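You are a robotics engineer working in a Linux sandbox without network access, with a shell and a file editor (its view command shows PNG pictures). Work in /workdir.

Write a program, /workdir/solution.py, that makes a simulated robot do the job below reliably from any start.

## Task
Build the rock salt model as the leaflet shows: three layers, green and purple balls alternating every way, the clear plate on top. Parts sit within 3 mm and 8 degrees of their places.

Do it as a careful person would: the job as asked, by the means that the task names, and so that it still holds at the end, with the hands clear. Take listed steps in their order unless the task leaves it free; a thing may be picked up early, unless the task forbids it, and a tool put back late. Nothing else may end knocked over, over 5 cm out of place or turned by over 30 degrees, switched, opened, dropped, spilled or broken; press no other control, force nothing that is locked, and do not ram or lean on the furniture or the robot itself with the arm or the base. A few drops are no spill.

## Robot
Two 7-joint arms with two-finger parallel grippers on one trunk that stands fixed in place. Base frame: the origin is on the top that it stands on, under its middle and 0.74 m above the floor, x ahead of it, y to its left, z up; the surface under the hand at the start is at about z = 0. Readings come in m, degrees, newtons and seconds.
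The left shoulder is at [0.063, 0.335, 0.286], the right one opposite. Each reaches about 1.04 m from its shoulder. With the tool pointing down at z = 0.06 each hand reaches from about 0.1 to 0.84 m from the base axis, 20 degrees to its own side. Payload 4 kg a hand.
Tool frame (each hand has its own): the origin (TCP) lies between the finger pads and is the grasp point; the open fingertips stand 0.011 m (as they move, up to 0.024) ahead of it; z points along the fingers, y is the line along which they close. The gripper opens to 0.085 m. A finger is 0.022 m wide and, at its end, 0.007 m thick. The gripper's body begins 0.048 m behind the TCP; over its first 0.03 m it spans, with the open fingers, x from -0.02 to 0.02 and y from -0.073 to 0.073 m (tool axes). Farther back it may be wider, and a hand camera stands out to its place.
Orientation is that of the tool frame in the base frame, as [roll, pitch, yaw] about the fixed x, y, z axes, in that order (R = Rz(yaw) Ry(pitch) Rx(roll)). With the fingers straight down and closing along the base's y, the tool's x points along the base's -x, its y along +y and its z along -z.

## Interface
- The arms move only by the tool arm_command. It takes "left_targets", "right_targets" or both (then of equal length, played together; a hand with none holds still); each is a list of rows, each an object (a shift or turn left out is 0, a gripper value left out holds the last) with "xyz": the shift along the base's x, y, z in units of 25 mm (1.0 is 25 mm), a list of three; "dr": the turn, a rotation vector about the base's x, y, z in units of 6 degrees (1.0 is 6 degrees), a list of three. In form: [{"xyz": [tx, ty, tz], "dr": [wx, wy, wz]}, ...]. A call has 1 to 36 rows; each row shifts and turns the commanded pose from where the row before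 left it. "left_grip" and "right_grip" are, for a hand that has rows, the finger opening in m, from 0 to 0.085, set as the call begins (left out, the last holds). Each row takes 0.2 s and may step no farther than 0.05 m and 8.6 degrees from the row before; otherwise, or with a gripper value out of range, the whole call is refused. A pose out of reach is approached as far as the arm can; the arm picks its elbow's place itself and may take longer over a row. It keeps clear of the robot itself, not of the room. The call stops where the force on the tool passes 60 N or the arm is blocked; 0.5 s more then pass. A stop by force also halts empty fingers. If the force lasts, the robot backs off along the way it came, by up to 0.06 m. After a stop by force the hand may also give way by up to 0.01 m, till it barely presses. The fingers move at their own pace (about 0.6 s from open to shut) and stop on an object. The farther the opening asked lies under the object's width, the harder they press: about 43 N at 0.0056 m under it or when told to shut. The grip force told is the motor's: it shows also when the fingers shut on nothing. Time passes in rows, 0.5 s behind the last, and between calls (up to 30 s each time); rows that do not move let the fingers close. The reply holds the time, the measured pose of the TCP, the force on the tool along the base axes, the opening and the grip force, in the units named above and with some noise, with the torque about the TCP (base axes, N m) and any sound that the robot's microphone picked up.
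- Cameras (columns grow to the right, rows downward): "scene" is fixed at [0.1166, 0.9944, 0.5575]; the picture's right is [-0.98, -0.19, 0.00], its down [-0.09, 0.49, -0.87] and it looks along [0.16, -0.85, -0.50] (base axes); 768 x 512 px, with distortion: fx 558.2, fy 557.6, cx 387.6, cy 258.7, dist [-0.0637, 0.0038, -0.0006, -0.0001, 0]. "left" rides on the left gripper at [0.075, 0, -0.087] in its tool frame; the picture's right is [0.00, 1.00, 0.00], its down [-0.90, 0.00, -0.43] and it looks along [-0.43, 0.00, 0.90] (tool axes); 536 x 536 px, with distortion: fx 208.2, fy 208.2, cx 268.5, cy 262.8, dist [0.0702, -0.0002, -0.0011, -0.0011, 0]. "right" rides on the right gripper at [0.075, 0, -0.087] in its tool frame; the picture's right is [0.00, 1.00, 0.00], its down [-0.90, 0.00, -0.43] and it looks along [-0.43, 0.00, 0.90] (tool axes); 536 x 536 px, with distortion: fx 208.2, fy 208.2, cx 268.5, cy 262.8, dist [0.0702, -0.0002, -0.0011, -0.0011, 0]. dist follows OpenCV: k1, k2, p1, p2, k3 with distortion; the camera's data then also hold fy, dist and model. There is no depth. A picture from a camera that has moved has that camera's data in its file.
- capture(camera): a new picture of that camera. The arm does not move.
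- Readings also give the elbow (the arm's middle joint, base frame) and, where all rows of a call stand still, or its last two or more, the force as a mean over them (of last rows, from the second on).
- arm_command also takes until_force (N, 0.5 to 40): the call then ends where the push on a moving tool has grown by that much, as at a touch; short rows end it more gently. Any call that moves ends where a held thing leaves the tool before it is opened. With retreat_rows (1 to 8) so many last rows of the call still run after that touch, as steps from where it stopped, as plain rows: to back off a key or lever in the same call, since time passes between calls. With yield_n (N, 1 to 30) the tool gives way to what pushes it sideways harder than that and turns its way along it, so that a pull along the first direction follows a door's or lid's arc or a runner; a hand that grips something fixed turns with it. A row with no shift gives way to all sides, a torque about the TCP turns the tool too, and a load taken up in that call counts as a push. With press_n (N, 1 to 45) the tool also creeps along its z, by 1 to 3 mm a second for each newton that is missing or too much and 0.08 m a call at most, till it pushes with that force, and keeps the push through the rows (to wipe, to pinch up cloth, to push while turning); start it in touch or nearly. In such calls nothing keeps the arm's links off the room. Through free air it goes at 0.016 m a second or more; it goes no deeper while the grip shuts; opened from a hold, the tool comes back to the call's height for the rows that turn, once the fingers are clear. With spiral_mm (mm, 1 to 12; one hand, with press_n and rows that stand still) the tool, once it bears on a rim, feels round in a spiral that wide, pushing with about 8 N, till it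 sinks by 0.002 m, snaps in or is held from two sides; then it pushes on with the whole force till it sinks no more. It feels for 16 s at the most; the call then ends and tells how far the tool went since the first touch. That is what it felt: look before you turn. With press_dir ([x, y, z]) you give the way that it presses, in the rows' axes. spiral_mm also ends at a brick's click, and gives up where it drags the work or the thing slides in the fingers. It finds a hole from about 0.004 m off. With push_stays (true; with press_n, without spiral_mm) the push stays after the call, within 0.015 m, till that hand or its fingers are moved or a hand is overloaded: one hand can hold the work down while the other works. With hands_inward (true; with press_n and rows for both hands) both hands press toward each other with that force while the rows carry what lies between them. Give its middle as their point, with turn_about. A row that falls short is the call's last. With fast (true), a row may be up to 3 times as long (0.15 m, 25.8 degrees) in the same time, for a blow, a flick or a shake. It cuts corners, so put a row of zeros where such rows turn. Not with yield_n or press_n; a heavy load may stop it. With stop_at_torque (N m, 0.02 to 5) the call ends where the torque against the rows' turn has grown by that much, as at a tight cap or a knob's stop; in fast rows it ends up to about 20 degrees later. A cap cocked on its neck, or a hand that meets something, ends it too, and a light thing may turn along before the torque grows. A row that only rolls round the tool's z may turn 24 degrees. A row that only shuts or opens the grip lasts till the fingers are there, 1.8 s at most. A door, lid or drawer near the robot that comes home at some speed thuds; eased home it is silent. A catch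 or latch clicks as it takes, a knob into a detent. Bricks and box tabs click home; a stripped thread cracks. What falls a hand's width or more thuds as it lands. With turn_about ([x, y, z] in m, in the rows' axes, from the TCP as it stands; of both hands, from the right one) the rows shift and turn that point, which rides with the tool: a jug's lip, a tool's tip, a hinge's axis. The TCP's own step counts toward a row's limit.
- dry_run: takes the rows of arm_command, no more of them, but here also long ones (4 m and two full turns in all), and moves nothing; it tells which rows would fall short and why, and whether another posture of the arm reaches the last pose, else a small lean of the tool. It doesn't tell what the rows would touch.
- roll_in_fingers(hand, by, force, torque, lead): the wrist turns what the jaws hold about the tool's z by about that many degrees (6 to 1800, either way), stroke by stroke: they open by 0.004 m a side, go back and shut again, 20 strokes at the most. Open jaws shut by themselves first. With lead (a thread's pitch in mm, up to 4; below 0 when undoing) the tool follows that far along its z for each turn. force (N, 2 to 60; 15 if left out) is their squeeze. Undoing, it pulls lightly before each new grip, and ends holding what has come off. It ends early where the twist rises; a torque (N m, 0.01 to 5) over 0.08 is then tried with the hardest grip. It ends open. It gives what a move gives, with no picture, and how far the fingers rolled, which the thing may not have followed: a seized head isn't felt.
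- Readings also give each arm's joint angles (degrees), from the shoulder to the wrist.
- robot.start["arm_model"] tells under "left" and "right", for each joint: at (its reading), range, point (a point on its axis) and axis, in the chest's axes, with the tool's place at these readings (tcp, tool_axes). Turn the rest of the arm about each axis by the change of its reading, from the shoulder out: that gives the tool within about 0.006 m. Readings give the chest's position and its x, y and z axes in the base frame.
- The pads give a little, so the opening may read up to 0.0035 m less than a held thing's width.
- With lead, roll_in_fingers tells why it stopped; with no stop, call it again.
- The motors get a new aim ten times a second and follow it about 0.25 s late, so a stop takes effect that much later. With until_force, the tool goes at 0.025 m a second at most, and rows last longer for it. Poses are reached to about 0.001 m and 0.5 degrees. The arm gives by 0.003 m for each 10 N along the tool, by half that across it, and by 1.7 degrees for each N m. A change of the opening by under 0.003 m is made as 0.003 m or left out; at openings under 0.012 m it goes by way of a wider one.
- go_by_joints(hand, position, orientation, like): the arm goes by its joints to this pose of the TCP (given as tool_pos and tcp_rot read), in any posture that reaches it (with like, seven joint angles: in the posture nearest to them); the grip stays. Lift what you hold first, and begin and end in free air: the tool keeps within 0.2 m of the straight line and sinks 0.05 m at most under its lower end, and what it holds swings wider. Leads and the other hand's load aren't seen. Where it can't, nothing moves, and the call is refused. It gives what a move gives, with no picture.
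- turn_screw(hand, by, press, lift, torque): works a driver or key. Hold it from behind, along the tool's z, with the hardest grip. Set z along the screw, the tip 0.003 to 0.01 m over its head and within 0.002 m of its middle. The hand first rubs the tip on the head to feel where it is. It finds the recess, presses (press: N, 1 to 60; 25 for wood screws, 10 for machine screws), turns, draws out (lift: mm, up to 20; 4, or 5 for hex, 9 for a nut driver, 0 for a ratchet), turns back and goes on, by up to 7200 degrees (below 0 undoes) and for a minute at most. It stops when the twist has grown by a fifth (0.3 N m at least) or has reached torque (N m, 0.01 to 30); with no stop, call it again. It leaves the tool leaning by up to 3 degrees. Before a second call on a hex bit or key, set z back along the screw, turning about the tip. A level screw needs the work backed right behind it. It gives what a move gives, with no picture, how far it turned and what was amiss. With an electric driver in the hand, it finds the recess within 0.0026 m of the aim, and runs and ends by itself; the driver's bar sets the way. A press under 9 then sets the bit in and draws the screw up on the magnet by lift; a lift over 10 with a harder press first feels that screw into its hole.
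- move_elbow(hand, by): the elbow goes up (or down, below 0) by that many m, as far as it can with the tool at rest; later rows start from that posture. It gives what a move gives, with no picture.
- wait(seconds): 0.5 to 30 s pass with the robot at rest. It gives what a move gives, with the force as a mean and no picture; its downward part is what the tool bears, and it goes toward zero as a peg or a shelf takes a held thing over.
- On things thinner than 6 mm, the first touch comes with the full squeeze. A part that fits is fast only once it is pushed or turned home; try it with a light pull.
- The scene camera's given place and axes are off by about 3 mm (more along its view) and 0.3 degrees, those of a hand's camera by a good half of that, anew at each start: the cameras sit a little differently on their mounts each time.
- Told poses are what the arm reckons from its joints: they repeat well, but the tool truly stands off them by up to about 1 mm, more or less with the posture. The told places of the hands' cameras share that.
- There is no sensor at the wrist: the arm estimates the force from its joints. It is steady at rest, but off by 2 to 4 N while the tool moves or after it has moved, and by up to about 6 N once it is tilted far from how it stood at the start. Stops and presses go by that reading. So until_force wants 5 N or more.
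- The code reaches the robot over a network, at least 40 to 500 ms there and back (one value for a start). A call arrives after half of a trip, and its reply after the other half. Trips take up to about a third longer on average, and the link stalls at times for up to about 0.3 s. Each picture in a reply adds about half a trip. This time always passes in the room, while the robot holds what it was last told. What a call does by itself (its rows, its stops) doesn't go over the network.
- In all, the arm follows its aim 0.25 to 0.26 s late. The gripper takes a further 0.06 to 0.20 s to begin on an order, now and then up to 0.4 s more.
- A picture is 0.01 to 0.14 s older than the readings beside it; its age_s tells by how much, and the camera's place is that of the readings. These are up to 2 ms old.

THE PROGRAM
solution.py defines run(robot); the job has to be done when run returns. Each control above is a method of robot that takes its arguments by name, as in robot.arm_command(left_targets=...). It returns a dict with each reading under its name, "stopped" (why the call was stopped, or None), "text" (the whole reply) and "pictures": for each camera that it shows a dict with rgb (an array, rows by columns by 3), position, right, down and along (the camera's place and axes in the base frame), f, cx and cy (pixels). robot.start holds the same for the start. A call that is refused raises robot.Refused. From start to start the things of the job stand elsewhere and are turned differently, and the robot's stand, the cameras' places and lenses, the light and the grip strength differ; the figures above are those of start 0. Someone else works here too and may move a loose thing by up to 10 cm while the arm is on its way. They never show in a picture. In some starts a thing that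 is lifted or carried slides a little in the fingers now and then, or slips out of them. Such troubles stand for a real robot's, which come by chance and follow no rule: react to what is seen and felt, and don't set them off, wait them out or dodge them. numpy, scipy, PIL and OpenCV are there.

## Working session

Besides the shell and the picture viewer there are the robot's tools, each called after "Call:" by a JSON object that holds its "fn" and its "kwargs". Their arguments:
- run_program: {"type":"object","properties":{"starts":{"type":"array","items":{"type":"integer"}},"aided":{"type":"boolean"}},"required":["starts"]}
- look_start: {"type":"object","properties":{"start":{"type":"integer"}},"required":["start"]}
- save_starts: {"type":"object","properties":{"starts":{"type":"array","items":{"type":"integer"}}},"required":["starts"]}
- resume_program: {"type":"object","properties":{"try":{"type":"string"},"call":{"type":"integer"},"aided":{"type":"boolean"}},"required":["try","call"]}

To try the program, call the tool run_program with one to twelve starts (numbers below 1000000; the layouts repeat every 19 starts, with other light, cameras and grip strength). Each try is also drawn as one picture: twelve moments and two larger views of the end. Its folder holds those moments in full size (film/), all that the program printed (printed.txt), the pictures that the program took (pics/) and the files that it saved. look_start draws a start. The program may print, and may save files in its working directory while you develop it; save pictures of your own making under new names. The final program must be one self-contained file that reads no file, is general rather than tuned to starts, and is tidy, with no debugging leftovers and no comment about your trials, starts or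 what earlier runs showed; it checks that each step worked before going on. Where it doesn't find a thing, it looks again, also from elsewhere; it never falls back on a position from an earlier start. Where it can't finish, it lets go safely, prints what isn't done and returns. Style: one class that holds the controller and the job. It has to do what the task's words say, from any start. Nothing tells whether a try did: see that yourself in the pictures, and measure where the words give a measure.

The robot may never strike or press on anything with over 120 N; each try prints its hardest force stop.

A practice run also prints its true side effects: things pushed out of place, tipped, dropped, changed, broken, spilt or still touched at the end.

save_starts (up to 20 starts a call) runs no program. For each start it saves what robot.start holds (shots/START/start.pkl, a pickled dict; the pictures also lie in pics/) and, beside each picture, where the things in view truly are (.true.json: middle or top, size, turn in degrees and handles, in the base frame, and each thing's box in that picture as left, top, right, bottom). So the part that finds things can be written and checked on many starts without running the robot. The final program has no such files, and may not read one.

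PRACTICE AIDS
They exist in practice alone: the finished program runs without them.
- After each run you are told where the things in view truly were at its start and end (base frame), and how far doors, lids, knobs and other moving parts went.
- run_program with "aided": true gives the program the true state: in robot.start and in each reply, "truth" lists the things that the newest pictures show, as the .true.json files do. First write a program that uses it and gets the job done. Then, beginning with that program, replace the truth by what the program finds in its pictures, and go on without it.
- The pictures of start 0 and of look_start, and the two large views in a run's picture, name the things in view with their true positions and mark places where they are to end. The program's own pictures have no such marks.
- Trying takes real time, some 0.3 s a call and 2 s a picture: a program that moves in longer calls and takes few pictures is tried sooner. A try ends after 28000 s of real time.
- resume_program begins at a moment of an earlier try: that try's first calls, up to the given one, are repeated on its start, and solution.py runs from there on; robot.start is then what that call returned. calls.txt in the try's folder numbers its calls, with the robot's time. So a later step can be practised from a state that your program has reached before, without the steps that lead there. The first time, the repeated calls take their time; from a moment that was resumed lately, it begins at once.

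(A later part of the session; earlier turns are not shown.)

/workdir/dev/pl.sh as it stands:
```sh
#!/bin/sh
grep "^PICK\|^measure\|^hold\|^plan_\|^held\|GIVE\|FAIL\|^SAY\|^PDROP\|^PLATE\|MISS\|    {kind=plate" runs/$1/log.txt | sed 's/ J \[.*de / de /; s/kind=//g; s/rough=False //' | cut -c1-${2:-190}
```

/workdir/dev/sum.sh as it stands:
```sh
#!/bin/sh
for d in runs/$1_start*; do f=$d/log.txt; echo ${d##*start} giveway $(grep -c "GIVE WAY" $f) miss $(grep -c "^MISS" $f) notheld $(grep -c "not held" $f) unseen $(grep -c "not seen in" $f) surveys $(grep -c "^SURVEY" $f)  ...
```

Call:
{"fn": "run_program", "kwargs": {"starts": [172,173,174,175,176,177,178,1003,2011,3017,4021,5039], "aided": true}}

```text
start 172: the program ran to its end; ended at 815 s after 418 calls; force stops 0; side effects: none; picture: runs/033_start172/film.png
truly, at the start (base frame, m): lattice base middle [0.402, -0.076, 0.083], turned -100.0 degrees; green chloride ball middle [0.384, -0.233, 0.022], turned 25.0 degrees; purple sodium ball middle [0.27, -0.072, 0.022], turned 153.0 degrees; green chloride ball middle [0.453, -0.309, 0.022], turned -111.0 degrees; purple sodium ball middle [0.246, -0.173, 0.022], turned 138.0 degrees; purple sodium ball middle [0.326, -0.421, 0.011], turned 7.0 degrees; green chloride ball middle [0.416, -0.457, 0.022], turned 44.0 degrees; purple sodium ball middle [0.377, 0.105, 0.034], turned 51.0 degrees; green chloride ball middle [0.42, 0.038, 0.022], turned 145.0 degrees; green chloride ball middle [0.274, 0.056, 0.022], turned 89.0 degrees; purple sodium ball middle [0.276, -0.03, 0.022], turned 46.0 degrees; green chloride ball middle [0.444, 0.14, 0.022], turned -20.0 degrees; purple sodium ball middle [0.302, 0.263, 0.022], turned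 -103.0 degrees; top plate middle [0.135, -0.462, 0.014], turned 97.0 degrees; leaflet middle [0.607, -0.084, 0.133], turned -86.0 degrees; peg board middle [0.344, 0.132, 0.014], turned -91.0 degrees
truly, at the end (base frame, m): lattice base middle [0.402, -0.076, 0.083], turned -100.0 degrees; green chloride ball middle [0.377, -0.094, 0.086], turned 68.0 degrees; purple sodium ball middle [0.428, -0.058, 0.042], turned -22.0 degrees; green chloride ball middle [0.384, -0.05, 0.13], turned -15.0 degrees; purple sodium ball middle [0.377, -0.093, 0.042], turned -62.0 degrees; purple sodium ball middle [0.376, -0.094, 0.13], turned 170.0 degrees; green chloride ball middle [0.428, -0.058, 0.086], turned 113.0 degrees; purple sodium ball middle [0.385, -0.05, 0.086], turned -60.0 degrees; green chloride ball middle [0.42, -0.102, 0.042], turned 86.0 degrees; green chloride ball middle [0.42, -0.102, 0.13], turned -161.0 degrees; purple sodium ball middle [0.42, -0.101, 0.086], turned 49.0 degrees; green chloride ball middle [0.385, -0.051, 0.042], turned 2.0 degrees; purple sodium ball middle [0.428, -0.057, 0.13], turned -99.0 degrees; top plate middle [0.402, -0.076, 0.165], turned -100.0 degrees; peg board middle [0.32, -0.3, 0.014], turned -83.0 degrees
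The model is built.

start 173: the program ran to its end; ended at 631 s after 306 calls; force stops 0; side effects: none; picture: runs/033_start173/film.png
truly, at the start (base frame, m): lattice base middle [0.447, -0.004, 0.083], turned 101.0 degrees; green chloride ball middle [0.347, -0.159, 0.034], turned -9.0 degrees; purple sodium ball middle [0.223, 0.061, 0.022], turned -91.0 degrees; green chloride ball middle [0.23, -0.249, 0.022], turned 130.0 degrees; purple sodium ball middle [0.28, -0.187, 0.022], turned 38.0 degrees; purple sodium ball middle [0.233, -0.183, 0.022], turned -141.0 degrees; green chloride ball middle [0.433, -0.21, 0.022], turned 54.0 degrees; purple sodium ball middle [0.397, 0.319, 0.022], turned -36.0 degrees; green chloride ball middle [0.465, 0.171, 0.022], turned 61.0 degrees; green chloride ball middle [0.399, 0.118, 0.022], turned 68.0 degrees; purple sodium ball middle [0.34, -0.058, 0.022], turned -94.0 degrees; green chloride ball middle [0.261, 0.291, 0.034], turned -56.0 degrees; purple sodium ball middle [0.426, 0.245, 0.022], turned -68.0 degrees; top plate middle [0.4, -0.337, 0.014], turned 38.0 degrees; peg board middle [0.302, 0.269, 0.014], turned -123.0 degrees; peg board middle [0.345, -0.18, 0.014], turned -90.0 degrees
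truly, at the end (base frame, m): lattice base middle [0.447, -0.004, 0.083], turned 101.0 degrees; green chloride ball middle [0.421, 0.013, 0.042], turned -22.0 degrees; purple sodium ball middle [0.429, -0.03, 0.13], turned 174.0 degrees; green chloride ball middle [0.429, -0.03, 0.086], turned 40.0 degrees; purple sodium ball middle [0.464, 0.021, 0.13], turned 66.0 degrees; purple sodium ball middle [0.465, 0.022, 0.042], turned 46.0 degrees; green chloride ball middle [0.464, 0.022, 0.086], turned -110.0 degrees; purple sodium ball middle [0.422, 0.013, 0.086], turned -44.0 degrees; green chloride ball middle [0.473, -0.022, 0.042], turned -32.0 degrees; green chloride ball middle [0.473, -0.022, 0.13], turned 66.0 degrees; purple sodium ball middle [0.43, -0.03, 0.042], turned 82.0 degrees; green chloride ball middle [0.421, 0.013, 0.13], turned 120.0 degrees; purple sodium ball middle [0.473, -0.022, 0.086], turned -169.0 degrees; top plate middle [0.448, -0.005, 0.165], turned 11.0 degrees
The model is built.

start 174: the program ran to its end; ended at 689 s after 378 calls; force stops 0; side effects: none; picture: runs/033_start174/film.png
truly, at the start (base frame, m): lattice base middle [0.359, 0.066, 0.083], turned 173.0 degrees; green chloride ball middle [0.207, -0.075, 0.022], turned 110.0 degrees; purple sodium ball middle [0.221, -0.212, 0.022], turned -11.0 degrees; green chloride ball middle [0.196, -0.131, 0.022], turned 6.0 degrees; purple sodium ball middle [0.394, -0.152, 0.022], turned 60.0 degrees; purple sodium ball middle [0.182, -0.204, 0.022], turned -112.0 degrees; green chloride ball middle [0.333, -0.047, 0.015], turned 1.0 degrees; purple sodium ball middle [0.389, 0.395, 0.022], turned 57.0 degrees; green chloride ball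 middle [0.38, 0.207, 0.022], turned -89.0 degrees; green chloride ball middle [0.228, 0.103, 0.022], turned -29.0 degrees; purple sodium ball middle [0.288, 0.39, 0.022], turned 1.0 degrees; green chloride ball middle [0.169, 0.115, 0.022], turned -173.0 degrees; purple sodium ball middle [0.17, 0.049, 0.022], turned 95.0 degrees; top plate middle [0.304, -0.381, 0.014], turned 64.0 degrees; leaflet middle [0.576, 0.142, 0.133], turned -83.0 degrees; peg board middle [0.302, -0.163, 0.014], turned -89.0 degrees
truly, at the end (base frame, m): lattice base middle [0.359, 0.066, 0.083], turned 173.0 degrees; green chloride ball middle [0.339, 0.091, 0.086], turned -164.0 degrees; purple sodium ball middle [0.334, 0.046, 0.086], turned -133.0 degrees; green chloride ball middle [0.378, 0.042, 0.086], turned -71.0 degrees; purple sodium ball middle [0.339, 0.09, 0.042], turned -125.0 degrees; purple sodium ball middle [0.383, 0.085, 0.086], turned -64.0 degrees; green chloride ball middle [0.384, 0.085, 0.13], turned -178.0 degrees; purple sodium ball middle [0.378, 0.041, 0.13], turned -38.0 degrees; green chloride ball middle [0.334, 0.046, 0.042], turned -80.0 degrees; green chloride ball middle [0.383, 0.086, 0.042], turned 71.0 degrees; purple sodium ball middle [0.339, 0.091, 0.13], turned 137.0 degrees; green chloride ball middle [0.334, 0.046, 0.13], turned 150.0 degrees; purple sodium ball middle [0.378, 0.042, 0.042], turned -19.0 degrees; top plate middle [0.359, 0.067, 0.165], turned 174.0 degrees; collection rack middle [0.355, -0.855, 0.042], turned -90.0 degrees; peg board middle [0.295, 0.29, 0.014], turned -90.0 degrees
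The model is built.

start 175: the program ran to its end; ended at 745 s after 330 calls; force stops 0; side effects: none; picture: runs/033_start175/film.png
truly, at the start (base frame, m): lattice base middle [0.387, 0.131, 0.083], turned 93.0 degrees; green chloride ball middle [0.384, -0.24, 0.022], turned 163.0 degrees; purple sodium ball middle [0.311, -0.066, 0.034], turned -54.0 degrees; green chloride ball middle [0.242, -0.106, 0.022], turned 61.0 degrees; purple sodium ball middle [0.355, -0.049, 0.034], turned -88.0 degrees; purple sodium ball middle [0.454, -0.115, 0.022], turned 144.0 degrees; green chloride ball middle [0.302, -0.242, 0.022], turned 105.0 degrees; purple sodium ball middle [0.293, 0.434, 0.034], turned 20.0 degrees; green chloride ball middle [0.226, 0.268, 0.022], turned 146.0 degrees; green chloride ball middle [0.244, 0.168, 0.022], turned 15.0 degrees; purple sodium ball middle [0.252, 0.217, 0.022], turned -112.0 degrees; green chloride ball middle [0.445, 0.374, 0.022], turned -150.0 degrees; purple sodium ball middle [0.456, 0.314, 0.022], turned -70.0 degrees; top plate middle [0.134, 0.018, 0.014], turned 20.0 degrees; peg board middle [0.36, -0.053, 0.014], turned -74.0 degrees; peg board middle [0.33, 0.357, 0.014], turned -87.0 degrees
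truly, at the end (base frame, m): lattice base middle [0.387, 0.131, 0.083], turned 93.0 degrees; green chloride ball middle [0.41, 0.11, 0.042], turned -26.0 degrees; purple sodium ball middle [0.41, 0.111, 0.086], turned 95.0 degrees; green chloride ball middle [0.41, 0.11, 0.13], turned -24.0 degrees; purple sodium ball middle [0.366, 0.108, 0.042], turned 13.0 degrees; purple sodium ball middle [0.363, 0.152, 0.086], turned -52.0 degrees; green chloride ball middle [0.408, 0.154, 0.086], turned -73.0 degrees; purple sodium ball middle [0.366, 0.108, 0.13], turned 173.0 degrees; green chloride ball middle [0.363, 0.152, 0.13], turned -46.0 degrees; green chloride ball middle [0.364, 0.152, 0.042], turned -147.0 degrees; purple sodium ball middle [0.407, 0.155, 0.042], turned 148.0 degrees; green chloride ball middle [0.367, 0.108, 0.086], turned 47.0 degrees; purple sodium ball middle [0.408, 0.155, 0.13], turned 24.0 degrees; top plate middle [0.388, 0.131, 0.165], turned 92.0 degrees; peg board middle [0.33, 0.357, 0.014], turned -87.0 degrees; collection rack middle [0.405, -0.805, 0.042], turned -90.0 degrees
The model is built.

start 176: the program ran to its end; ended at 782 s after 430 calls; force stops 0; side effects: none; picture: runs/033_start176/film.png
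truly, at the start (base frame, m): lattice base middle [0.339, 0.141, 0.083], turned -87.0 degrees; green chloride ball middle [0.137, 0.134, 0.022], turned -22.0 degrees; purple sodium ball middle [0.361, -0.06, 0.022], turned 26.0 degrees; green chloride ball middle [0.229, -0.037, 0.034], turned -42.0 degrees; purple sodium ball middle [0.275, -0.255, 0.022], turned 164.0 degrees; purple sodium ball middle [0.353, 0.014, 0.022], turned 25.0 degrees; green chloride ball middle [0.204, 0.074, 0.022], turned -167.0 degrees; purple sodium ball middle [0.345, 0.36, 0.022], turned -161.0 degrees; green chloride ball middle [0.137, 0.474, 0.022], turned 79.0 degrees; green chloride ball middle [0.154, 0.363, 0.022], turned -118.0 degrees; purple sodium ball middle [0.136, 0.212, 0.022], turned -14.0 degrees; green chloride ball middle [0.321, 0.259, 0.022], turned -119.0 degrees; purple sodium ball middle [0.214, 0.225, 0.022], turned 54.0 degrees; top plate middle [0.137, -0.187, 0.014], turned 73.0 degrees; leaflet middle [0.563, 0.108, 0.133], turned -83.0 degrees; peg board middle [0.245, -0.03, 0.014], turned -90.0 degrees
truly, at the end (base frame, m): lattice base middle [0.339, 0.141, 0.083], turned -87.0 degrees; green chloride ball middle [0.362, 0.12, 0.042], turned 157.0 degrees; purple sodium ball middle [0.316, 0.161, 0.086], turned 135.0 degrees; green chloride ball middle [0.318, 0.117, 0.086], turned -36.0 degrees; purple sodium ball middle [0.362, 0.12, 0.086], turned 96.0 degrees; purple sodium ball middle [0.319, 0.118, 0.042], turned 137.0 degrees; green chloride ball middle [0.36, 0.164, 0.086], turned 156.0 degrees; purple sodium ball middle [0.318, 0.117, 0.13], turned 95.0 degrees; green chloride ball middle [0.362, 0.12, 0.13], turned 58.0 degrees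; green chloride ball middle [0.315, 0.162, 0.13], turned 40.0 degrees; purple sodium ball middle [0.36, 0.165, 0.13], turned 63.0 degrees; green chloride ball middle [0.316, 0.161, 0.042], turned -30.0 degrees; purple sodium ball middle [0.36, 0.164, 0.042], turned 164.0 degrees; top plate middle [0.34, 0.141, 0.165], turned 93.0 degrees; collection rack middle [0.305, -0.755, 0.042], turned -90.0 degrees; peg board middle [0.245, 0.39, 0.014], turned -90.0 degrees
The model is built.

start 177: the program ran to its end; ended at 626 s after 316 calls; force stops 0; side effects: none; picture: runs/033_start177/film.png
truly, at the start (base frame, m): lattice base middle [0.271, 0.167, 0.083], turned 131.0 degrees; green chloride ball middle [0.196, -0.064, 0.022], turned 1.0 degrees; purple sodium ball middle [0.216, -0.266, 0.022], turned -93.0 degrees; green chloride ball middle [0.249, 0.03, 0.034], turned -179.0 degrees; purple sodium ball middle [0.396, 0.028, 0.022], turned -177.0 degrees; purple sodium ball middle [0.408, 0.319, 0.022], turned -75.0 degrees; green chloride ball middle [0.379, -0.073, 0.022], turned -107.0 degrees; purple sodium ball middle [0.379, 0.488, 0.022], turned -158.0 degrees; green chloride ball middle [0.4, 0.083, 0.022], turned 11.0 degrees; green chloride ball middle [0.277, 0.522, 0.022], turned 14.0 degrees; purple sodium ball middle [0.296, 0.415, 0.034], turned -19.0 degrees; green chloride ball middle [0.408, 0.24, 0.022], turned -154.0 degrees; purple sodium ball middle [0.422, 0.361, 0.022], turned 132.0 degrees; top plate middle [0.253, -0.193, 0.014], turned 10.0 degrees; peg board middle [0.293, -0.043, 0.014], turned -91.0 degrees; leaflet middle [0.562, 0.264, 0.133], turned -91.0 degrees
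truly, at the end (base frame, m): lattice base middle [0.271, 0.167, 0.083], turned 131.0 degrees; green chloride ball middle [0.273, 0.199, 0.086], turned 179.0 degrees; purple sodium ball middle [0.269, 0.135, 0.13], turned -155.0 degrees; green chloride ball middle [0.302, 0.165, 0.042], turned 70.0 degrees; purple sodium ball middle [0.273, 0.198, 0.042], turned 111.0 degrees; purple sodium ball middle [0.24, 0.169, 0.086], turned 101.0 degrees; green chloride ball middle [0.269, 0.137, 0.086], turned -67.0 degrees; purple sodium ball middle [0.268, 0.135, 0.042], turned 68.0 degrees; green chloride ball middle [0.24, 0.169, 0.042], turned -104.0 degrees; green chloride ball middle [0.302, 0.165, 0.13], turned -5.0 degrees; purple sodium ball middle [0.272, 0.198, 0.13], turned 160.0 degrees; green chloride ball middle [0.239, 0.169, 0.13], turned 53.0 degrees; purple sodium ball middle [0.302, 0.165, 0.086], turned 44.0 degrees; top plate middle [0.27, 0.167, 0.165], turned -49.0 degrees; collection rack middle [0.355, -0.755, 0.042], turned -90.0 degrees; peg board middle [0.236, 0.387, 0.014], turned -118.0 degrees
The model is built.

start 178: the program ran to its end; ended at 920 s after 433 calls; force stops 0; side effects: none; picture: runs/033_start178/film.png
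truly, at the start (base frame, m): lattice base middle [0.255, 0.18, 0.083], turned -90.0 degrees; green chloride ball middle [0.346, -0.082, 0.022], turned 82.0 degrees; purple sodium ball middle [0.164, 0.118, 0.022], turned -167.0 degrees; green chloride ball middle [0.149, 0.169, 0.022], turned 73.0 degrees; purple sodium ball middle [0.201, -0.27, 0.022], turned -59.0 degrees; purple sodium ball middle [0.146, 0.284, 0.022], turned 108.0 degrees; green chloride ball middle [0.338, -0.186, 0.022], turned -22.0 degrees; purple sodium ball middle [0.215, 0.283, 0.022], turned 8.0 degrees; green chloride ball middle [0.356, 0.142, 0.022], turned -165.0 degrees; green chloride ball middle [0.223, 0.434, 0.034], turned -49.0 degrees; purple sodium ball middle [0.166, 0.525, 0.022], turned -12.0 degrees; green chloride ball middle [0.361, 0.436, 0.022], turned -110.0 degrees; purple sodium ball middle [0.275, 0.527, 0.022], turned -54.0 degrees; top plate middle [0.121, 0.022, 0.014], turned 102.0 degrees; leaflet middle [0.546, 0.055, 0.133], turned -99.0 degrees; peg board middle [0.283, 0.005, 0.014], turned -95.0 degrees
truly, at the end (base frame, m): lattice base middle [0.255, 0.18, 0.083], turned -90.0 degrees; green chloride ball middle [0.233, 0.157, 0.086], turned -35.0 degrees; purple sodium ball middle [0.277, 0.201, 0.042], turned 69.0 degrees; green chloride ball middle [0.277, 0.158, 0.042], turned 70.0 degrees; purple sodium ball middle [0.233, 0.158, 0.042], turned 121.0 degrees; purple sodium ball middle [0.277, 0.202, 0.13], turned -119.0 degrees; green chloride ball middle [0.277, 0.202, 0.086], turned 153.0 degrees; purple sodium ball middle [0.233, 0.157, 0.13], turned -56.0 degrees; green chloride ball middle [0.233, 0.202, 0.042], turned 12.0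 degrees; green chloride ball middle [0.234, 0.202, 0.13], turned -73.0 degrees; purple sodium ball middle [0.233, 0.202, 0.086], turned 20.0 degrees; green chloride ball middle [0.277, 0.158, 0.13], turned 159.0 degrees; purple sodium ball middle [0.277, 0.158, 0.086], turned 116.0 degrees; top plate middle [0.255, 0.181, 0.165], turned 180.0 degrees; collection rack middle [0.305, -0.755, 0.042], turned -90.0 degrees; peg board middle [0.259, 0.407, 0.014], turned -92.0 degrees
The model is built.

start 1003: the program ran to its end; ended at 632 s after 347 calls; force stops 0; side effects: none; picture: runs/033_start1003/film.png
truly, at the start (base frame, m): lattice base middle [0.33, 0.126, 0.083], turned 96.0 degrees; green chloride ball middle [0.172, 0.042, 0.022], turned -99.0 degrees; purple sodium ball middle [0.263, -0.24, 0.022], turned 133.0 degrees; green chloride ball middle [0.204, -0.278, 0.022], turned -23.0 degrees; purple sodium ball middle [0.214, 0.182, 0.022], turned 128.0 degrees; purple sodium ball middle [0.26, -0.07, 0.034], turned 30.0 degrees; green chloride ball middle [0.378, -0.219, 0.022], turned 0.0 degrees; purple sodium ball middle [0.276, 0.483, 0.022], turned 112.0 degrees; green chloride ball middle [0.219, 0.128, 0.022], turned -169.0 degrees; green chloride ball middle [0.193, 0.271, 0.022], turned 39.0 degrees; purple sodium ball middle [0.356, 0.359, 0.022], turned -105.0 degrees; green chloride ball middle [0.39, 0.277, 0.022], turned -64.0 degrees; purple sodium ball middle [0.218, 0.389, 0.022], turned -41.0 degrees; top plate middle [0.353, -0.298, 0.014], turned -159.0 degrees; leaflet middle [0.545, 0.02, 0.133], turned -83.0 degrees; peg board middle [0.239, -0.111, 0.014], turned -107.0 degrees
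truly, at the end (base frame, m): lattice base middle [0.33, 0.126, 0.083], turned 96.0 degrees; green chloride ball middle [0.354, 0.106, 0.042], turned -174.0 degrees; purple sodium ball middle [0.354, 0.106, 0.086], turned 68.0 degrees; green chloride ball middle [0.354, 0.106, 0.13], turned -108.0 degrees; purple sodium ball middle [0.349, 0.15, 0.042], turned 43.0 degrees; purple sodium ball middle [0.31, 0.101, 0.042], turned -159.0 degrees; green chloride ball middle [0.35, 0.15, 0.086], turned -100.0 degrees; purple sodium ball middle [0.306, 0.145, 0.086], turned -116.0 degrees; green chloride ball middle [0.306, 0.145, 0.042], turned 46.0 degrees; green chloride ball middle [0.306, 0.145, 0.13], turned -175.0 degrees; purple sodium ball middle [0.31, 0.101, 0.13], turned 126.0 degrees; green chloride ball middle [0.31, 0.102, 0.086], turned -140.0 degrees; purple sodium ball middle [0.35, 0.15, 0.13], turned 5.0 degrees; top plate middle [0.331, 0.126, 0.165], turned -84.0 degrees; collection rack middle [0.355, -0.805, 0.042], turned -90.0 degrees; peg board middle [0.295, 0.34, 0.014], turned -90.0 degrees
The model is built.

start 2011: the program ran to its end; ended at 678 s after 353 calls; force stops 0; side effects: none; picture: runs/033_start2011/film.png
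truly, at the start (base frame, m): lattice base middle [0.384, -0.049, 0.083], turned -73.0 degrees; green chloride ball middle [0.427, -0.256, 0.022], turned 105.0 degrees; purple sodium ball middle [0.38, -0.468, 0.022], turned 117.0 degrees; green chloride ball middle [0.223, -0.114, 0.022], turned -81.0 degrees; purple sodium ball middle [0.326, -0.173, 0.022], turned -16.0 degrees; purple sodium ball middle [0.428, -0.324, 0.022], turned 70.0 degrees; green chloride ball middle [0.341, -0.326, 0.034], turned -47.0 degrees; purple sodium ball middle [0.257, 0.208, 0.022], turned -90.0 degrees; green chloride ball middle [0.31, 0.183, 0.034], turned 115.0 degrees; green chloride ball middle [0.446, 0.124, 0.022], turned 134.0 degrees; purple sodium ball middle [0.357, 0.267, 0.022], turned -160.0 degrees; green chloride ball middle [0.421, 0.219, 0.022], turned -139.0 degrees; purple sodium ball middle [0.228, 0.116, 0.022], turned -127.0 degrees; top plate middle [0.147, -0.446, 0.014], turned 24.0 degrees; leaflet middle [0.589, -0.168, 0.133], turned -91.0 degrees; peg board middle [0.345, 0.14, 0.014], turned -90.0 degrees
truly, at the end (base frame, m): lattice base middle [0.384, -0.049, 0.083], turned -73.0 degrees; green chloride ball middle [0.399, -0.022, 0.086], turned -179.0 degrees; purple sodium ball middle [0.399, -0.022, 0.042], turned -158.0 degrees; green chloride ball middle [0.412, -0.063, 0.042], turned -158.0 degrees; purple sodium ball middle [0.369, -0.077, 0.042], turned -41.0 degrees; purple sodium ball middle [0.37, -0.076, 0.13], turned 25.0 degrees; green chloride ball middle [0.411, -0.063, 0.13], turned -104.0 degrees; purple sodium ball middle [0.357, -0.034, 0.086], turned 2.0 degrees; green chloride ball middle [0.357, -0.035, 0.13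], turned -106.0 degrees; green chloride ball middle [0.356, -0.034, 0.042], turned -128.0 degrees; purple sodium ball middle [0.399, -0.021, 0.13], turned -161.0 degrees; green chloride ball middle [0.369, -0.077, 0.086], turned -67.0 degrees; purple sodium ball middle [0.412, -0.063, 0.086], turned 47.0 degrees; top plate middle [0.383, -0.05, 0.165], turned -74.0 degrees; peg board middle [0.345, -0.28, 0.014], turned -90.0 degrees
The model is built.

start 3017: the program ran to its end; ended at 724 s after 363 calls; force stops 0; side effects: none; picture: runs/033_start3017/film.png
truly, at the start (base frame, m): lattice base middle [0.33, 0.126, 0.083], turned 96.0 degrees; green chloride ball middle [0.172, 0.042, 0.022], turned -99.0 degrees; purple sodium ball middle [0.263, -0.24, 0.022], turned 133.0 degrees; green chloride ball middle [0.204, -0.278, 0.022], turned -23.0 degrees; purple sodium ball middle [0.214, 0.182, 0.022], turned 128.0 degrees; purple sodium ball middle [0.26, -0.07, 0.034], turned 30.0 degrees; green chloride ball middle [0.378, -0.219, 0.022], turned 0.0 degrees; purple sodium ball middle [0.276, 0.483, 0.022], turned 112.0 degrees; green chloride ball middle [0.219, 0.128, 0.022], turned -169.0 degrees; green chloride ball middle [0.193, 0.271, 0.022], turned 39.0 degrees; purple sodium ball middle [0.356, 0.359, 0.022], turned -105.0 degrees; green chloride ball middle [0.39, 0.277, 0.022], turned -63.0 degrees; purple sodium ball middle [0.218, 0.389, 0.022], turned -41.0 degrees; top plate middle [0.353, -0.298, 0.014], turned -159.0 degrees; leaflet middle [0.544, 0.02, 0.133], turned -83.0 degrees; peg board middle [0.239, -0.111, 0.014], turned -107.0 degrees
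truly, at the end (base frame, m): lattice base middle [0.33, 0.126, 0.083], turned 96.0 degrees; green chloride ball middle [0.355, 0.106, 0.042], turned -175.0 degrees; purple sodium ball middle [0.355, 0.106, 0.086], turned 69.0 degrees; green chloride ball middle [0.354, 0.107, 0.13], turned -108.0 degrees; purple sodium ball middle [0.35, 0.151, 0.042], turned 71.0 degrees; purple sodium ball middle [0.31, 0.102, 0.042], turned 95.0 degrees; green chloride ball middle [0.35, 0.15, 0.086], turned 6.0 degrees; purple sodium ball middle [0.305, 0.146, 0.086], turned 62.0 degrees; green chloride ball middle [0.306, 0.146, 0.042], turned 36.0 degrees; green chloride ball middle [0.305, 0.145, 0.13], turned -154.0 degrees; purple sodium ball middle [0.35, 0.15, 0.13], turned -54.0 degrees; green chloride ball middle [0.311, 0.102, 0.086], turned -140.0 degrees; purple sodium ball middle [0.311, 0.102, 0.13], turned 155.0 degrees; top plate middle [0.331, 0.125, 0.165], turned -84.0 degrees; collection rack middle [0.355, -0.805, 0.042], turned -90.0 degrees; peg board middle [0.295, 0.34, 0.014], turned -90.0 degrees
The model is built.

start 4021: the program ran to its end; ended at 680 s after 364 calls; force stops 0; side effects: none; picture: runs/033_start4021/film.png
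truly, at the start (base frame, m): lattice base middle [0.456, 0.029, 0.083], turned -114.0 degrees; green chloride ball middle [0.46, 0.212, 0.022], turned 133.0 degrees; purple sodium ball middle [0.232, -0.176, 0.022], turned 179.0 degrees; green chloride ball middle [0.258, -0.229, 0.022], turned 93.0 degrees; purple sodium ball middle [0.426, -0.233, 0.022], turned -107.0 degrees; purple sodium ball middle [0.408, -0.156, 0.022], turned -87.0 degrees; green chloride ball middle [0.325, -0.14, 0.034], turned 20.0 degrees; purple sodium ball middle [0.299, 0.378, 0.022], turned 17.0 degrees; green chloride ball middle [0.289, 0.146, 0.022], turned -171.0 degrees; green chloride ball middle [0.237, 0.143, 0.022], turned 93.0 degrees; purple sodium ball middle [0.23, 0.012, 0.022], turned -178.0 degrees; green chloride ball middle [0.245, 0.351, 0.022], turned 35.0 degrees; purple sodium ball middle [0.223, 0.101, 0.022], turned 87.0 degrees; top plate middle [0.205, -0.327, 0.014], turned -133.0 degrees; peg board middle [0.342, 0.249, 0.014], turned -87.0 degrees; peg board middle [0.345, -0.18, 0.014], turned -90.0 degrees
truly, at the end (base frame, m): lattice base middle [0.456, 0.029, 0.083], turned -114.0 degrees; green chloride ball middle [0.427, 0.018, 0.086], turned -42.0 degrees; purple sodium ball middle [0.427, 0.017, 0.042], turned -40.0 degrees; green chloride ball middle [0.468, 0.0, 0.042], turned -180.0 degrees; purple sodium ball middle [0.468, 0.0, 0.086], turned -10.0 degrees; purple sodium ball middle [0.485, 0.041, 0.13], turned 173.0 degrees; green chloride ball middle [0.444, 0.058, 0.042], turned -150.0 degrees; purple sodium ball middle [0.427, 0.018, 0.13], turned -173.0 degrees; green chloride ball middle [0.444, 0.059, 0.13], turned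 -135.0 degrees; green chloride ball middle [0.484, 0.041, 0.086], turned 178.0 degrees; purple sodium ball middle [0.484, 0.04, 0.042], turned 119.0 degrees; green chloride ball middle [0.468, 0.0, 0.13], turned -143.0 degrees; purple sodium ball middle [0.444, 0.058, 0.086], turned -170.0 degrees; top plate middle [0.456, 0.028, 0.165], turned 156.0 degrees
The model is built.

start 5039: the program ran to its end; ended at 615 s after 310 calls; force stops 0; side effects: none; picture: runs/033_start5039/film.png
truly, at the start (base frame, m): lattice base middle [0.387, 0.131, 0.083], turned 93.0 degrees; green chloride ball middle [0.384, -0.24, 0.022], turned 163.0 degrees; purple sodium ball middle [0.311, -0.066, 0.034], turned -54.0 degrees; green chloride ball middle [0.242, -0.106, 0.022], turned 61.0 degrees; purple sodium ball middle [0.355, -0.049, 0.034], turned -88.0 degrees; purple sodium ball middle [0.454, -0.115, 0.022], turned 144.0 degrees; green chloride ball middle [0.302, -0.242, 0.022], turned 105.0 degrees; purple sodium ball middle [0.293, 0.434, 0.034], turned 20.0 degrees; green chloride ball middle [0.226, 0.268, 0.022], turned 146.0 degrees; green chloride ball middle [0.244, 0.168, 0.022], turned 15.0 degrees; purple sodium ball middle [0.252, 0.217, 0.022], turned -112.0 degrees; green chloride ball middle [0.445, 0.374, 0.022], turned -150.0 degrees; purple sodium ball middle [0.456, 0.314, 0.022], turned -70.0 degrees; top plate middle [0.134, 0.018, 0.014], turned 20.0 degrees; peg board middle [0.36, -0.053, 0.014], turned -74.0 degrees; leaflet middle [0.626, 0.169, 0.133], turned -98.0 degrees
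truly, at the end (base frame, m): lattice base middle [0.387, 0.131, 0.083], turned 93.0 degrees; green chloride ball middle [0.41, 0.111, 0.042], turned 69.0 degrees; purple sodium ball middle [0.41, 0.11, 0.086], turned 125.0 degrees; green chloride ball middle [0.408, 0.154, 0.086], turned -119.0 degrees; purple sodium ball middle [0.363, 0.152, 0.086], turned 51.0 degrees; purple sodium ball middle [0.366, 0.108, 0.042], turned 164.0 degrees; green chloride ball middle [0.41, 0.111, 0.13], turned -173.0 degrees; purple sodium ball middle [0.408, 0.155, 0.13], turned -6.0 degrees; green chloride ball middle [0.363, 0.152, 0.13], turned -45.0 degrees; green chloride ball middle [0.364, 0.152, 0.042], turned -148.0 degrees; purple sodium ball middle [0.408, 0.154, 0.042], turned 149.0 degrees; green chloride ball middle [0.366, 0.109, 0.086], turned 43.0 degrees; purple sodium ball middle [0.367, 0.108, 0.13], turned 114.0 degrees; top plate middle [0.387, 0.131, 0.165], turned -177.0 degrees; peg board middle [0.33, 0.357, 0.014], turned -87.0 degrees; collection rack middle [0.405, -0.805, 0.042], turned -90.0 degrees
The model is built.
```

```bash
cd /workdir && dev/sum.sh 033; grep -h "FAIL" runs/033_start*/log.txt | sed 's/.*FAIL//' | sed 's/[0-9.]\+/N/g' | cut -c1-110 | sort | uniq -c | sort -rn | head
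```

```text
1003 giveway 0 miss 0 notheld 0 unseen 0 surveys 1 fail 0 recount 0 putdown 4 heldunseen 0 basefalse 7 SAY The model is built. END calls 347 pics 98 cpu 64
172 giveway 2 miss 0 notheld 0 unseen 0 surveys 3 fail 1 recount 0 putdown 4 heldunseen 0 basefalse 6 SAY The model is built. END calls 418 pics 126 cpu 102
173 giveway 0 miss 0 notheld 0 unseen 0 surveys 1 fail 0 recount 0 putdown 0 heldunseen 0 basefalse 3 SAY The model is built. END calls 306 pics 90 cpu 52
174 giveway 1 miss 0 notheld 0 unseen 0 surveys 1 fail 1 recount 0 putdown 6 heldunseen 0 basefalse 7 SAY The model is built. END calls 378 pics 106 cpu 66
175 giveway 1 miss 3 notheld 0 unseen 0 surveys 1 fail 3 recount 0 putdown 0 heldunseen 0 basefalse 5 SAY The model is built. END calls 330 pics 97 cpu 59
176 giveway 0 miss 0 notheld 1 unseen 0 surveys 2 fail 1 recount 0 putdown 9 heldunseen 0 basefalse 7 SAY The model is built. END calls 430 pics 121 cpu 82
177 giveway 1 miss 0 notheld 0 unseen 0 surveys 1 fail 0 recount 0 putdown 0 heldunseen 0 basefalse 1 SAY The model is built. END calls 316 pics 95 cpu 53
178 giveway 1 miss 0 notheld 1 unseen 0 surveys 2 fail 1 recount 0 putdown 8 heldunseen 0 basefalse 8 SAY The model is built. END calls 433 pics 124 cpu 88
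2011 giveway 0 miss 0 notheld 0 unseen 0 surveys 2 fail 0 recount 0 putdown 4 heldunseen 0 basefalse 4 SAY The model is built. END calls 353 pics 106 cpu 74
3017 giveway 1 miss 0 notheld 0 unseen 0 surveys 1 fail 0 recount 0 putdown 4 heldunseen 1 basefalse 6 SAY The model is built. END calls 363 pics 102 cpu 69
4021 giveway 0 miss 3 notheld 0 unseen 0 surveys 2 fail 6 recount 0 putdown 2 heldunseen 0 basefalse 7 SAY The model is built. END calls 364 pics 109 cpu 78
5039 giveway 0 miss 0 notheld 0 unseen 0 surveys 1 fail 0 recount 0 putdown 0 heldunseen 0 basefalse 3 SAY The model is built. END calls 310 pics 91 cpu 51
     11  stopped in row N (right hand): the force on the tool changed by as much as was asked; the commanded pose now 
      1  stopped in row N (right hand): the held thing left the tool; the commanded pose is now the measured one
      1  stopped in row N (left hand): the held thing left the tool; the commanded pose is now the measured one
```

```bash
cd /workdir && for s in 175 4021; do dev/pl.sh 033_start$s 130 | grep "MISS" -B3 -A2 | head -24; echo; done; for s in 172 174 175 177 178 3017; do echo == $s; dev/pl.sh 033_start$s 150 | grep "GIVE WAY" -B3 | cut -c1-150; done
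```

```text
held {green centre=[-0.0004 0.0001 0.0105] ax=[ 0.07  0.03 -1.  ]} sh 0.62 n 18 true-est [ 0.8 -1.7 -1.7] tilt 0
held {green centre=[-0.0012 0.0003 0.0118] ax=[ 0.07  0.03 -1.  ]} sh 0.67 n 20 true-est [ 1.7 -1.1  0.4] tilt 4
  #107 t266 r c 23 [0.4110 0.1109 0.1240 -42.0 4.2 -1.5] err [ 0.1  0.3 76.3] [-0.3  0.2 -0.2] F [1.3, 2.2, 1.2] w 0.0304 de 0.05 
MISS [0. 0. 0.]
held {green centre=[-0.0019 0.0005 0.0134] ax=[ 0.07  0.03 -1.  ]} sh 0.60 n 18 true-est [ 1.8 -1.3  1.3] tilt 4
  #112 t274 r c 23 [0.4118 0.1108 0.1241 -41.7 4.2 -1.5] err [-0.3  0.6 76.1] [ 0.1 -0.2  0.2] F [-0.2, 1.7, 0.7] w 0.0304 de 0.05
MISS [0. 0. 0.]
held {green centre=[-0.0026 0.0002 0.0140] ax=[ 0.07  0.03 -1.  ]} sh 0.73 n 22 true-est [ 1.5 -1.9  2.8] tilt 5
  #117 t282 r c 24 [0.4144 0.1081 0.1241 -42.0 4.2 -1.5] err [ 0.8  0.2 67.9] [-0.2 -0.1  0.1] F [1.9, 0.0, 0.3] w 0.0304 de 0.05 
MISS [ 0.0022 -0.002   0.    ]
held {green centre=[-0.0030 0.0003 0.0146] ax=[ 0.07  0.03 -1.  ]} sh 0.79 n 23 true-est [ 1.8 -2.8  3.3] tilt 5
SAY green: in place

held {green centre=[-0.0056 0.0003 0.0171] ax=[ 0.17 -0.   -0.98]} sh 0.74 n 25 true-est [ 2.4 -3.1  5. ] tilt 0
held {green centre=[-0.0048 0.0002 0.0166] ax=[ 0.17 -0.   -0.98]} sh 0.82 n 27 true-est [ 2.3 -2.9  5. ] tilt 0
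  #252 t454 r c 19 [0.4674 -0.0024 0.1482 -68.4 10.0 0.1970] err [ 0.4 -0.5 52.4] [-0.1 -0.1  0. ] F [-1.4, -1.3, 1.1] w 0.0308 de
MISS [0. 0. 0.]
held {green centre=[-0.0045 0.0002 0.0165] ax=[ 0.17 -0.   -0.98]} sh 0.81 n 26 true-est [ 2.2 -2.7  4.3] tilt 0
  #257 t459 r c 18 [0.4674 -0.0022 0.1480 -68.2 10.0 0.1970] err [-0.3  0.4 52.5] [ 0.1  0.2 -0.1] F [-1.1, -0.9, 0.9] w 0.0308 de
MISS [0. 0. 0.]
held {green centre=[-0.0046 0.0001 0.0160] ax=[ 0.17 -0.   -0.98]} sh 0.78 n 25 true-est [ 2.6 -2.7  3.7] tilt 0
  #262 t465 r c 19 [0.4685 -0.0050 0.1475 -68.3 10.0 0.1970] err [ 0.7 -1.5 44.1] [-0.3 -0.2  0. ] F [0.1, -1.7, 2.1] w 0.0308 de 
  #263 t466 r c 15 [0.4693 -0.0065 0.1475 -68.3 10.0 0.1970] err [ 0.2  0.7 44.5] [-0.2 -0.2  0. ] F [0.2, -3.7, 0.0] w 0.0308 de 
  #264 t468 r c 15 [0.4695 -0.0058 0.1475 -68.3 10.0 0.1970] err [-0.4 -0.3 44.2] [-0.2 -0.1 -0.1] F [-1.1, -2.6, 0.1] w 0.0308 de
MISS [ 0.0011 -0.0028  0.    ]
held {green centre=[-0.0044 -0.0000 0.0157] ax=[ 0.17 -0.   -0.98]} sh 0.79 n 26 true-est [ 1.9 -2.4  4.4] tilt 2
SAY green: in place

== 172
PICK {part={green centre=[0.2741 0.0548 0.0220] ax=[0. 0. 1.]} hand=left pose=[0.2741 0.0548 0.0339 195.0 0.0000 0.0000] cost=0.211} [2 1 2 1]
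measure True {green centre=[0.2743 0.0550 0.0220] ax=[0. 0. 1.]} true-est [-0.3  1.   0. ] tilt 0
measure False {green centre=[0.2743 0.0550 0.0220] ax=[0. 0. 1.]} true-est [-62.3  60.    0. ] tilt 0
GIVE WAY
--
measure True {plate centre=[0.1324 -0.4630 0.0000] ax=[-0. -0.  1.]} true-est [ 2.6  1.  14. ] tilt 0
measure True {plate centre=[0.1316 -0.4627 -0.0000] ax=[-0. -0.  1.]} true-est [ 3.4  0.7 14. ] tilt 0
measure False {plate centre=[0.1316 -0.4627 -0.0000] ax=[-0. -0.  1.]} true-est [ 3.4  0.7 14. ] tilt 0
GIVE WAY
== 174
PICK {part={green centre=[0.1699 0.1157 0.0220] ax=[0. 0. 1.]} hand=right pose=[0.1699 0.1157 0.0339 135.0 0.0000 0.0000] cost=0.075} [1 1 1 1]
measure True {green centre=[0.1698 0.1150 0.0220] ax=[0. 0. 1.]} true-est [-0.8  0.   0. ] tilt 0
measure False {green centre=[0.1698 0.1150 0.0220] ax=[0. 0. 1.]} true-est [ 17.2 -84.   -6. ] tilt 119
GIVE WAY
== 175
measure True {green centre=[0.2415 -0.1050 0.0220] ax=[0. 0. 1.]} true-est [ 0.5 -1.  -0. ] tilt 0
measure True {green centre=[0.2418 -0.1051 0.0220] ax=[0. 0. 1.]} true-est [ 0.2 -0.9 -0. ] tilt 0
measure False {green centre=[0.2418 -0.1051 0.0220] ax=[0. 0. 1.]} true-est [ 20.2 -76.9  -0. ] tilt 0
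GIVE WAY
== 177
measure True {green centre=[0.4084 0.2413 0.0220] ax=[0. 0. 1.]} true-est [-0.4 -1.3 -0. ] tilt 0
measure True {green centre=[0.4085 0.2413 0.0220] ax=[0. 0. 1.]} true-est [-0.5 -1.3  0. ] tilt 0
measure False {green centre=[0.4085 0.2413 0.0220] ax=[0. 0. 1.]} true-est [-73.5  30.7   0. ] tilt 0
GIVE WAY
== 178
measure True {purple centre=[0.1461 0.2828 0.0220] ax=[0. 0. 1.]} true-est [-0.1  1.2 -0. ] tilt 0
measure True {purple centre=[0.1461 0.2832 0.0220] ax=[0. 0. 1.]} true-est [-0.1  0.8  0. ] tilt 0
measure False {purple centre=[0.1461 0.2832 0.0220] ax=[0. 0. 1.]} true-est [-0.1  0.8  0. ] tilt 0
GIVE WAY
== 3017
measure True {purple centre=[0.2170 0.3889 0.0220] ax=[0. 0. 1.]} true-est [ 1.   0.1 -0. ] tilt 0
measure True {purple centre=[0.2169 0.3889 0.0220] ax=[0. 0. 1.]} true-est [ 1.1  0.1 -0. ] tilt 0
measure False {purple centre=[0.2169 0.3889 0.0220] ax=[0. 0. 1.]} true-est [ 1.1  0.1 -0. ] tilt 0
GIVE WAY
```

```bash
cd /workdir && sed -n 1,59p src/d_space.py; cat dev/data.py | head -30; ls dev; ls shots/0 shots/0/pics
```

```text
# ---------------------------------------------------------------- room to move

def arm_geometry(start, hand):
    model = start["arm_model"][hand]
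    points = np.array([*model["point"], model["tcp"]]) + start["chest position"]
    return Bag(shoulder=at_height(points[0], points[1, 2]), links=np.linalg.norm(np.diff(points[1::2], axis=0), axis=1),
               twist_sign=np.sign(np.dot(model["axis"][6], model["tool_axes"][2])))


def posture(arm, poses):
    """The arm at these tool poses with its elbow up: its wrist and elbow, and its last three joints' angles."""
    def angle(a, b, about):
        return np.degrees(np.arctan2(dot(np.cross(a, b), about), dot(a, b)))

    upper, fore, tool = arm.links
    _, closing, pointing = np.moveaxis(tool_axes(poses), -1, 0)
    wrist = poses[..., :3] - tool * pointing
    span = np.linalg.norm(wrist - arm.shoulder, axis=-1, keepdims=True)
    towards = (wrist - arm.shoulder) / span
    normal = unit(np.cross(UP, towards))
    along = np.clip((upper ** 2 - fore ** 2 + span ** 2) / (2 * span), -upper, upper)
    elbow = arm.shoulder + towards * along + np.cross(towards, normal) * np.sqrt(upper ** 2 - along ** 2)
    forearm = unit(wrist - elbow)
    hinge = unit(np.cross(forearm, pointing))
    return Bag(wrist=wrist, elbow=elbow, span=span[..., 0], out=apart(wrist, arm.shoulder), roll=angle(normal, hinge, forearm),
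               bend=angle(forearm, pointing, hinge), twist=angle(-hinge, closing, pointing))


def ease(limb):
    """How far a posture keeps from the arm's limits, in about degrees; below zero it is to be avoided."""
    return np.min([400 * (limb.span - 0.255), 400 * (0.73 - limb.span), 400 * (limb.out - 0.17), limb.bend - 18, 102 - limb.bend,
                   120 - np.abs(limb.roll), 150 - np.abs(limb.twist)], 0)


def swing(arm, a, b):
    """Poses from a to b that carry the wrist round the shoulder."""
    path = np.linspace(a, b, 60)
    back = arm.links[2] * tool_axes(path)[..., 2]
    ends = (path[:, :3] - back - arm.shoulder)[[0, -1]]
    wrist = level(np.linspace(*bearing(ends), 60)) * np.linspace(*np.linalg.norm(ends[:, :2], axis=1), 60)[:, None]
    path[:, :2] = (arm.shoulder + wrist + back)[:, :2]
    count = max(60 * np.linalg.norm(np.diff(path[:, :3], axis=0), axis=1).max() / 0.04, np.linalg.norm(b[3:] - a[3:]) / 7)
    return np.array([np.interp(np.linspace(0, 59, int(count) + 2), np.arange(60), column) for column in path.T]).T


def part_capsules(part):
    axis = part.axes[:, 2]
    if part.kind != "plate":
        tip = axis * (SLEEVE_HALF - 0.003)
        return [(part.centre, part.centre, RADIUS[part.kind]), (part.centre - tip, part.centre + tip, SLEEVE_RADIUS)]
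    along, beside = part.axes[:, 0] * PLATE_HALF, part.axes[:, 1] * PLATE_HALF
    strips = [(part.centre - along + beside * k, part.centre + along + beside * k, PLATE_THICK) for k in np.linspace(-1, 1, 11)]
    return strips + [(part.centre, part.centre + axis * KNOB_MIDDLE, RADIUS["plate"] + 0.001)]


def part_spheres(part):
    """Spheres (x, y, z, radius) that cover a part."""
import glob,pickle,cv2,numpy as np
def shots(pat,tag=''):
    for f in sorted(glob.glob('/workdir/runs/'+pat+'/c[0-9]*.pkl')):
        d=pickle.load(open(f,'rb'))
        if tag in d['tag']:
            d['pic']['rgb']=cv2.imread(f[:-4]+'.png')[...,::-1].copy(); d['name']=f.split('/')[-2][4:]+'/'+f[-7:-4]; yield d
def sheet(ims,cols,out,names=None):
    h=max(i.shape[0] for i in ims); w=max(i.shape[1] for i in ims); rows=(len(ims)+cols-1)//cols
    M=np.zeros((rows*h,cols*w,3),np.uint8)
    for k,i in enumerate(ims):
        i=np.ascontiguousarray(i if i.ndim==3 else np.dstack([i]*3)).copy()
        if names: cv2.putText(i,names[k],(3,12),0,0.4,(255,255,0),1)
        M[k//cols*h:k//cols*h+i.shape[0],k%cols*w:k%cols*w+i.shape[1]]=i
    cv2.imwrite(out,M[...,::-1])
def crop(rgb,uv,half,scale):
    return cv2.resize(cv2.getRectSubPix(rgb,(2*half,2*half),tuple(map(float,uv))),None,fx=scale,fy=scale,interpolation=cv2.INTER_CUBIC)
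a.png
cam.py
cnt.py
cnt2.py
collect1.py
common.py
count.py
data.py
debug.py
gw.py
hx.py
knob.py
ld.py
lint.py
m1.png
m2.png
mc.py
mkres.py
mkres2.py
mont.py
motion.py
mounts.pkl
mounts.py
odd.py
pdrop.py
pl.sh
shadow.py
slips.py
spill.py
sum.sh
t1.py
t2.py
t3.py
t4.py
t5.py
t6.py
t7.py
t8.py
thr.py
shots/0:
pics
start.pkl

shots/0/pics:
000_left.json
000_left.png
000_left.true.json
000_right.json
000_right.png
000_right.true.json
000_scene.json
000_scene.png
000_scene.true.json
```

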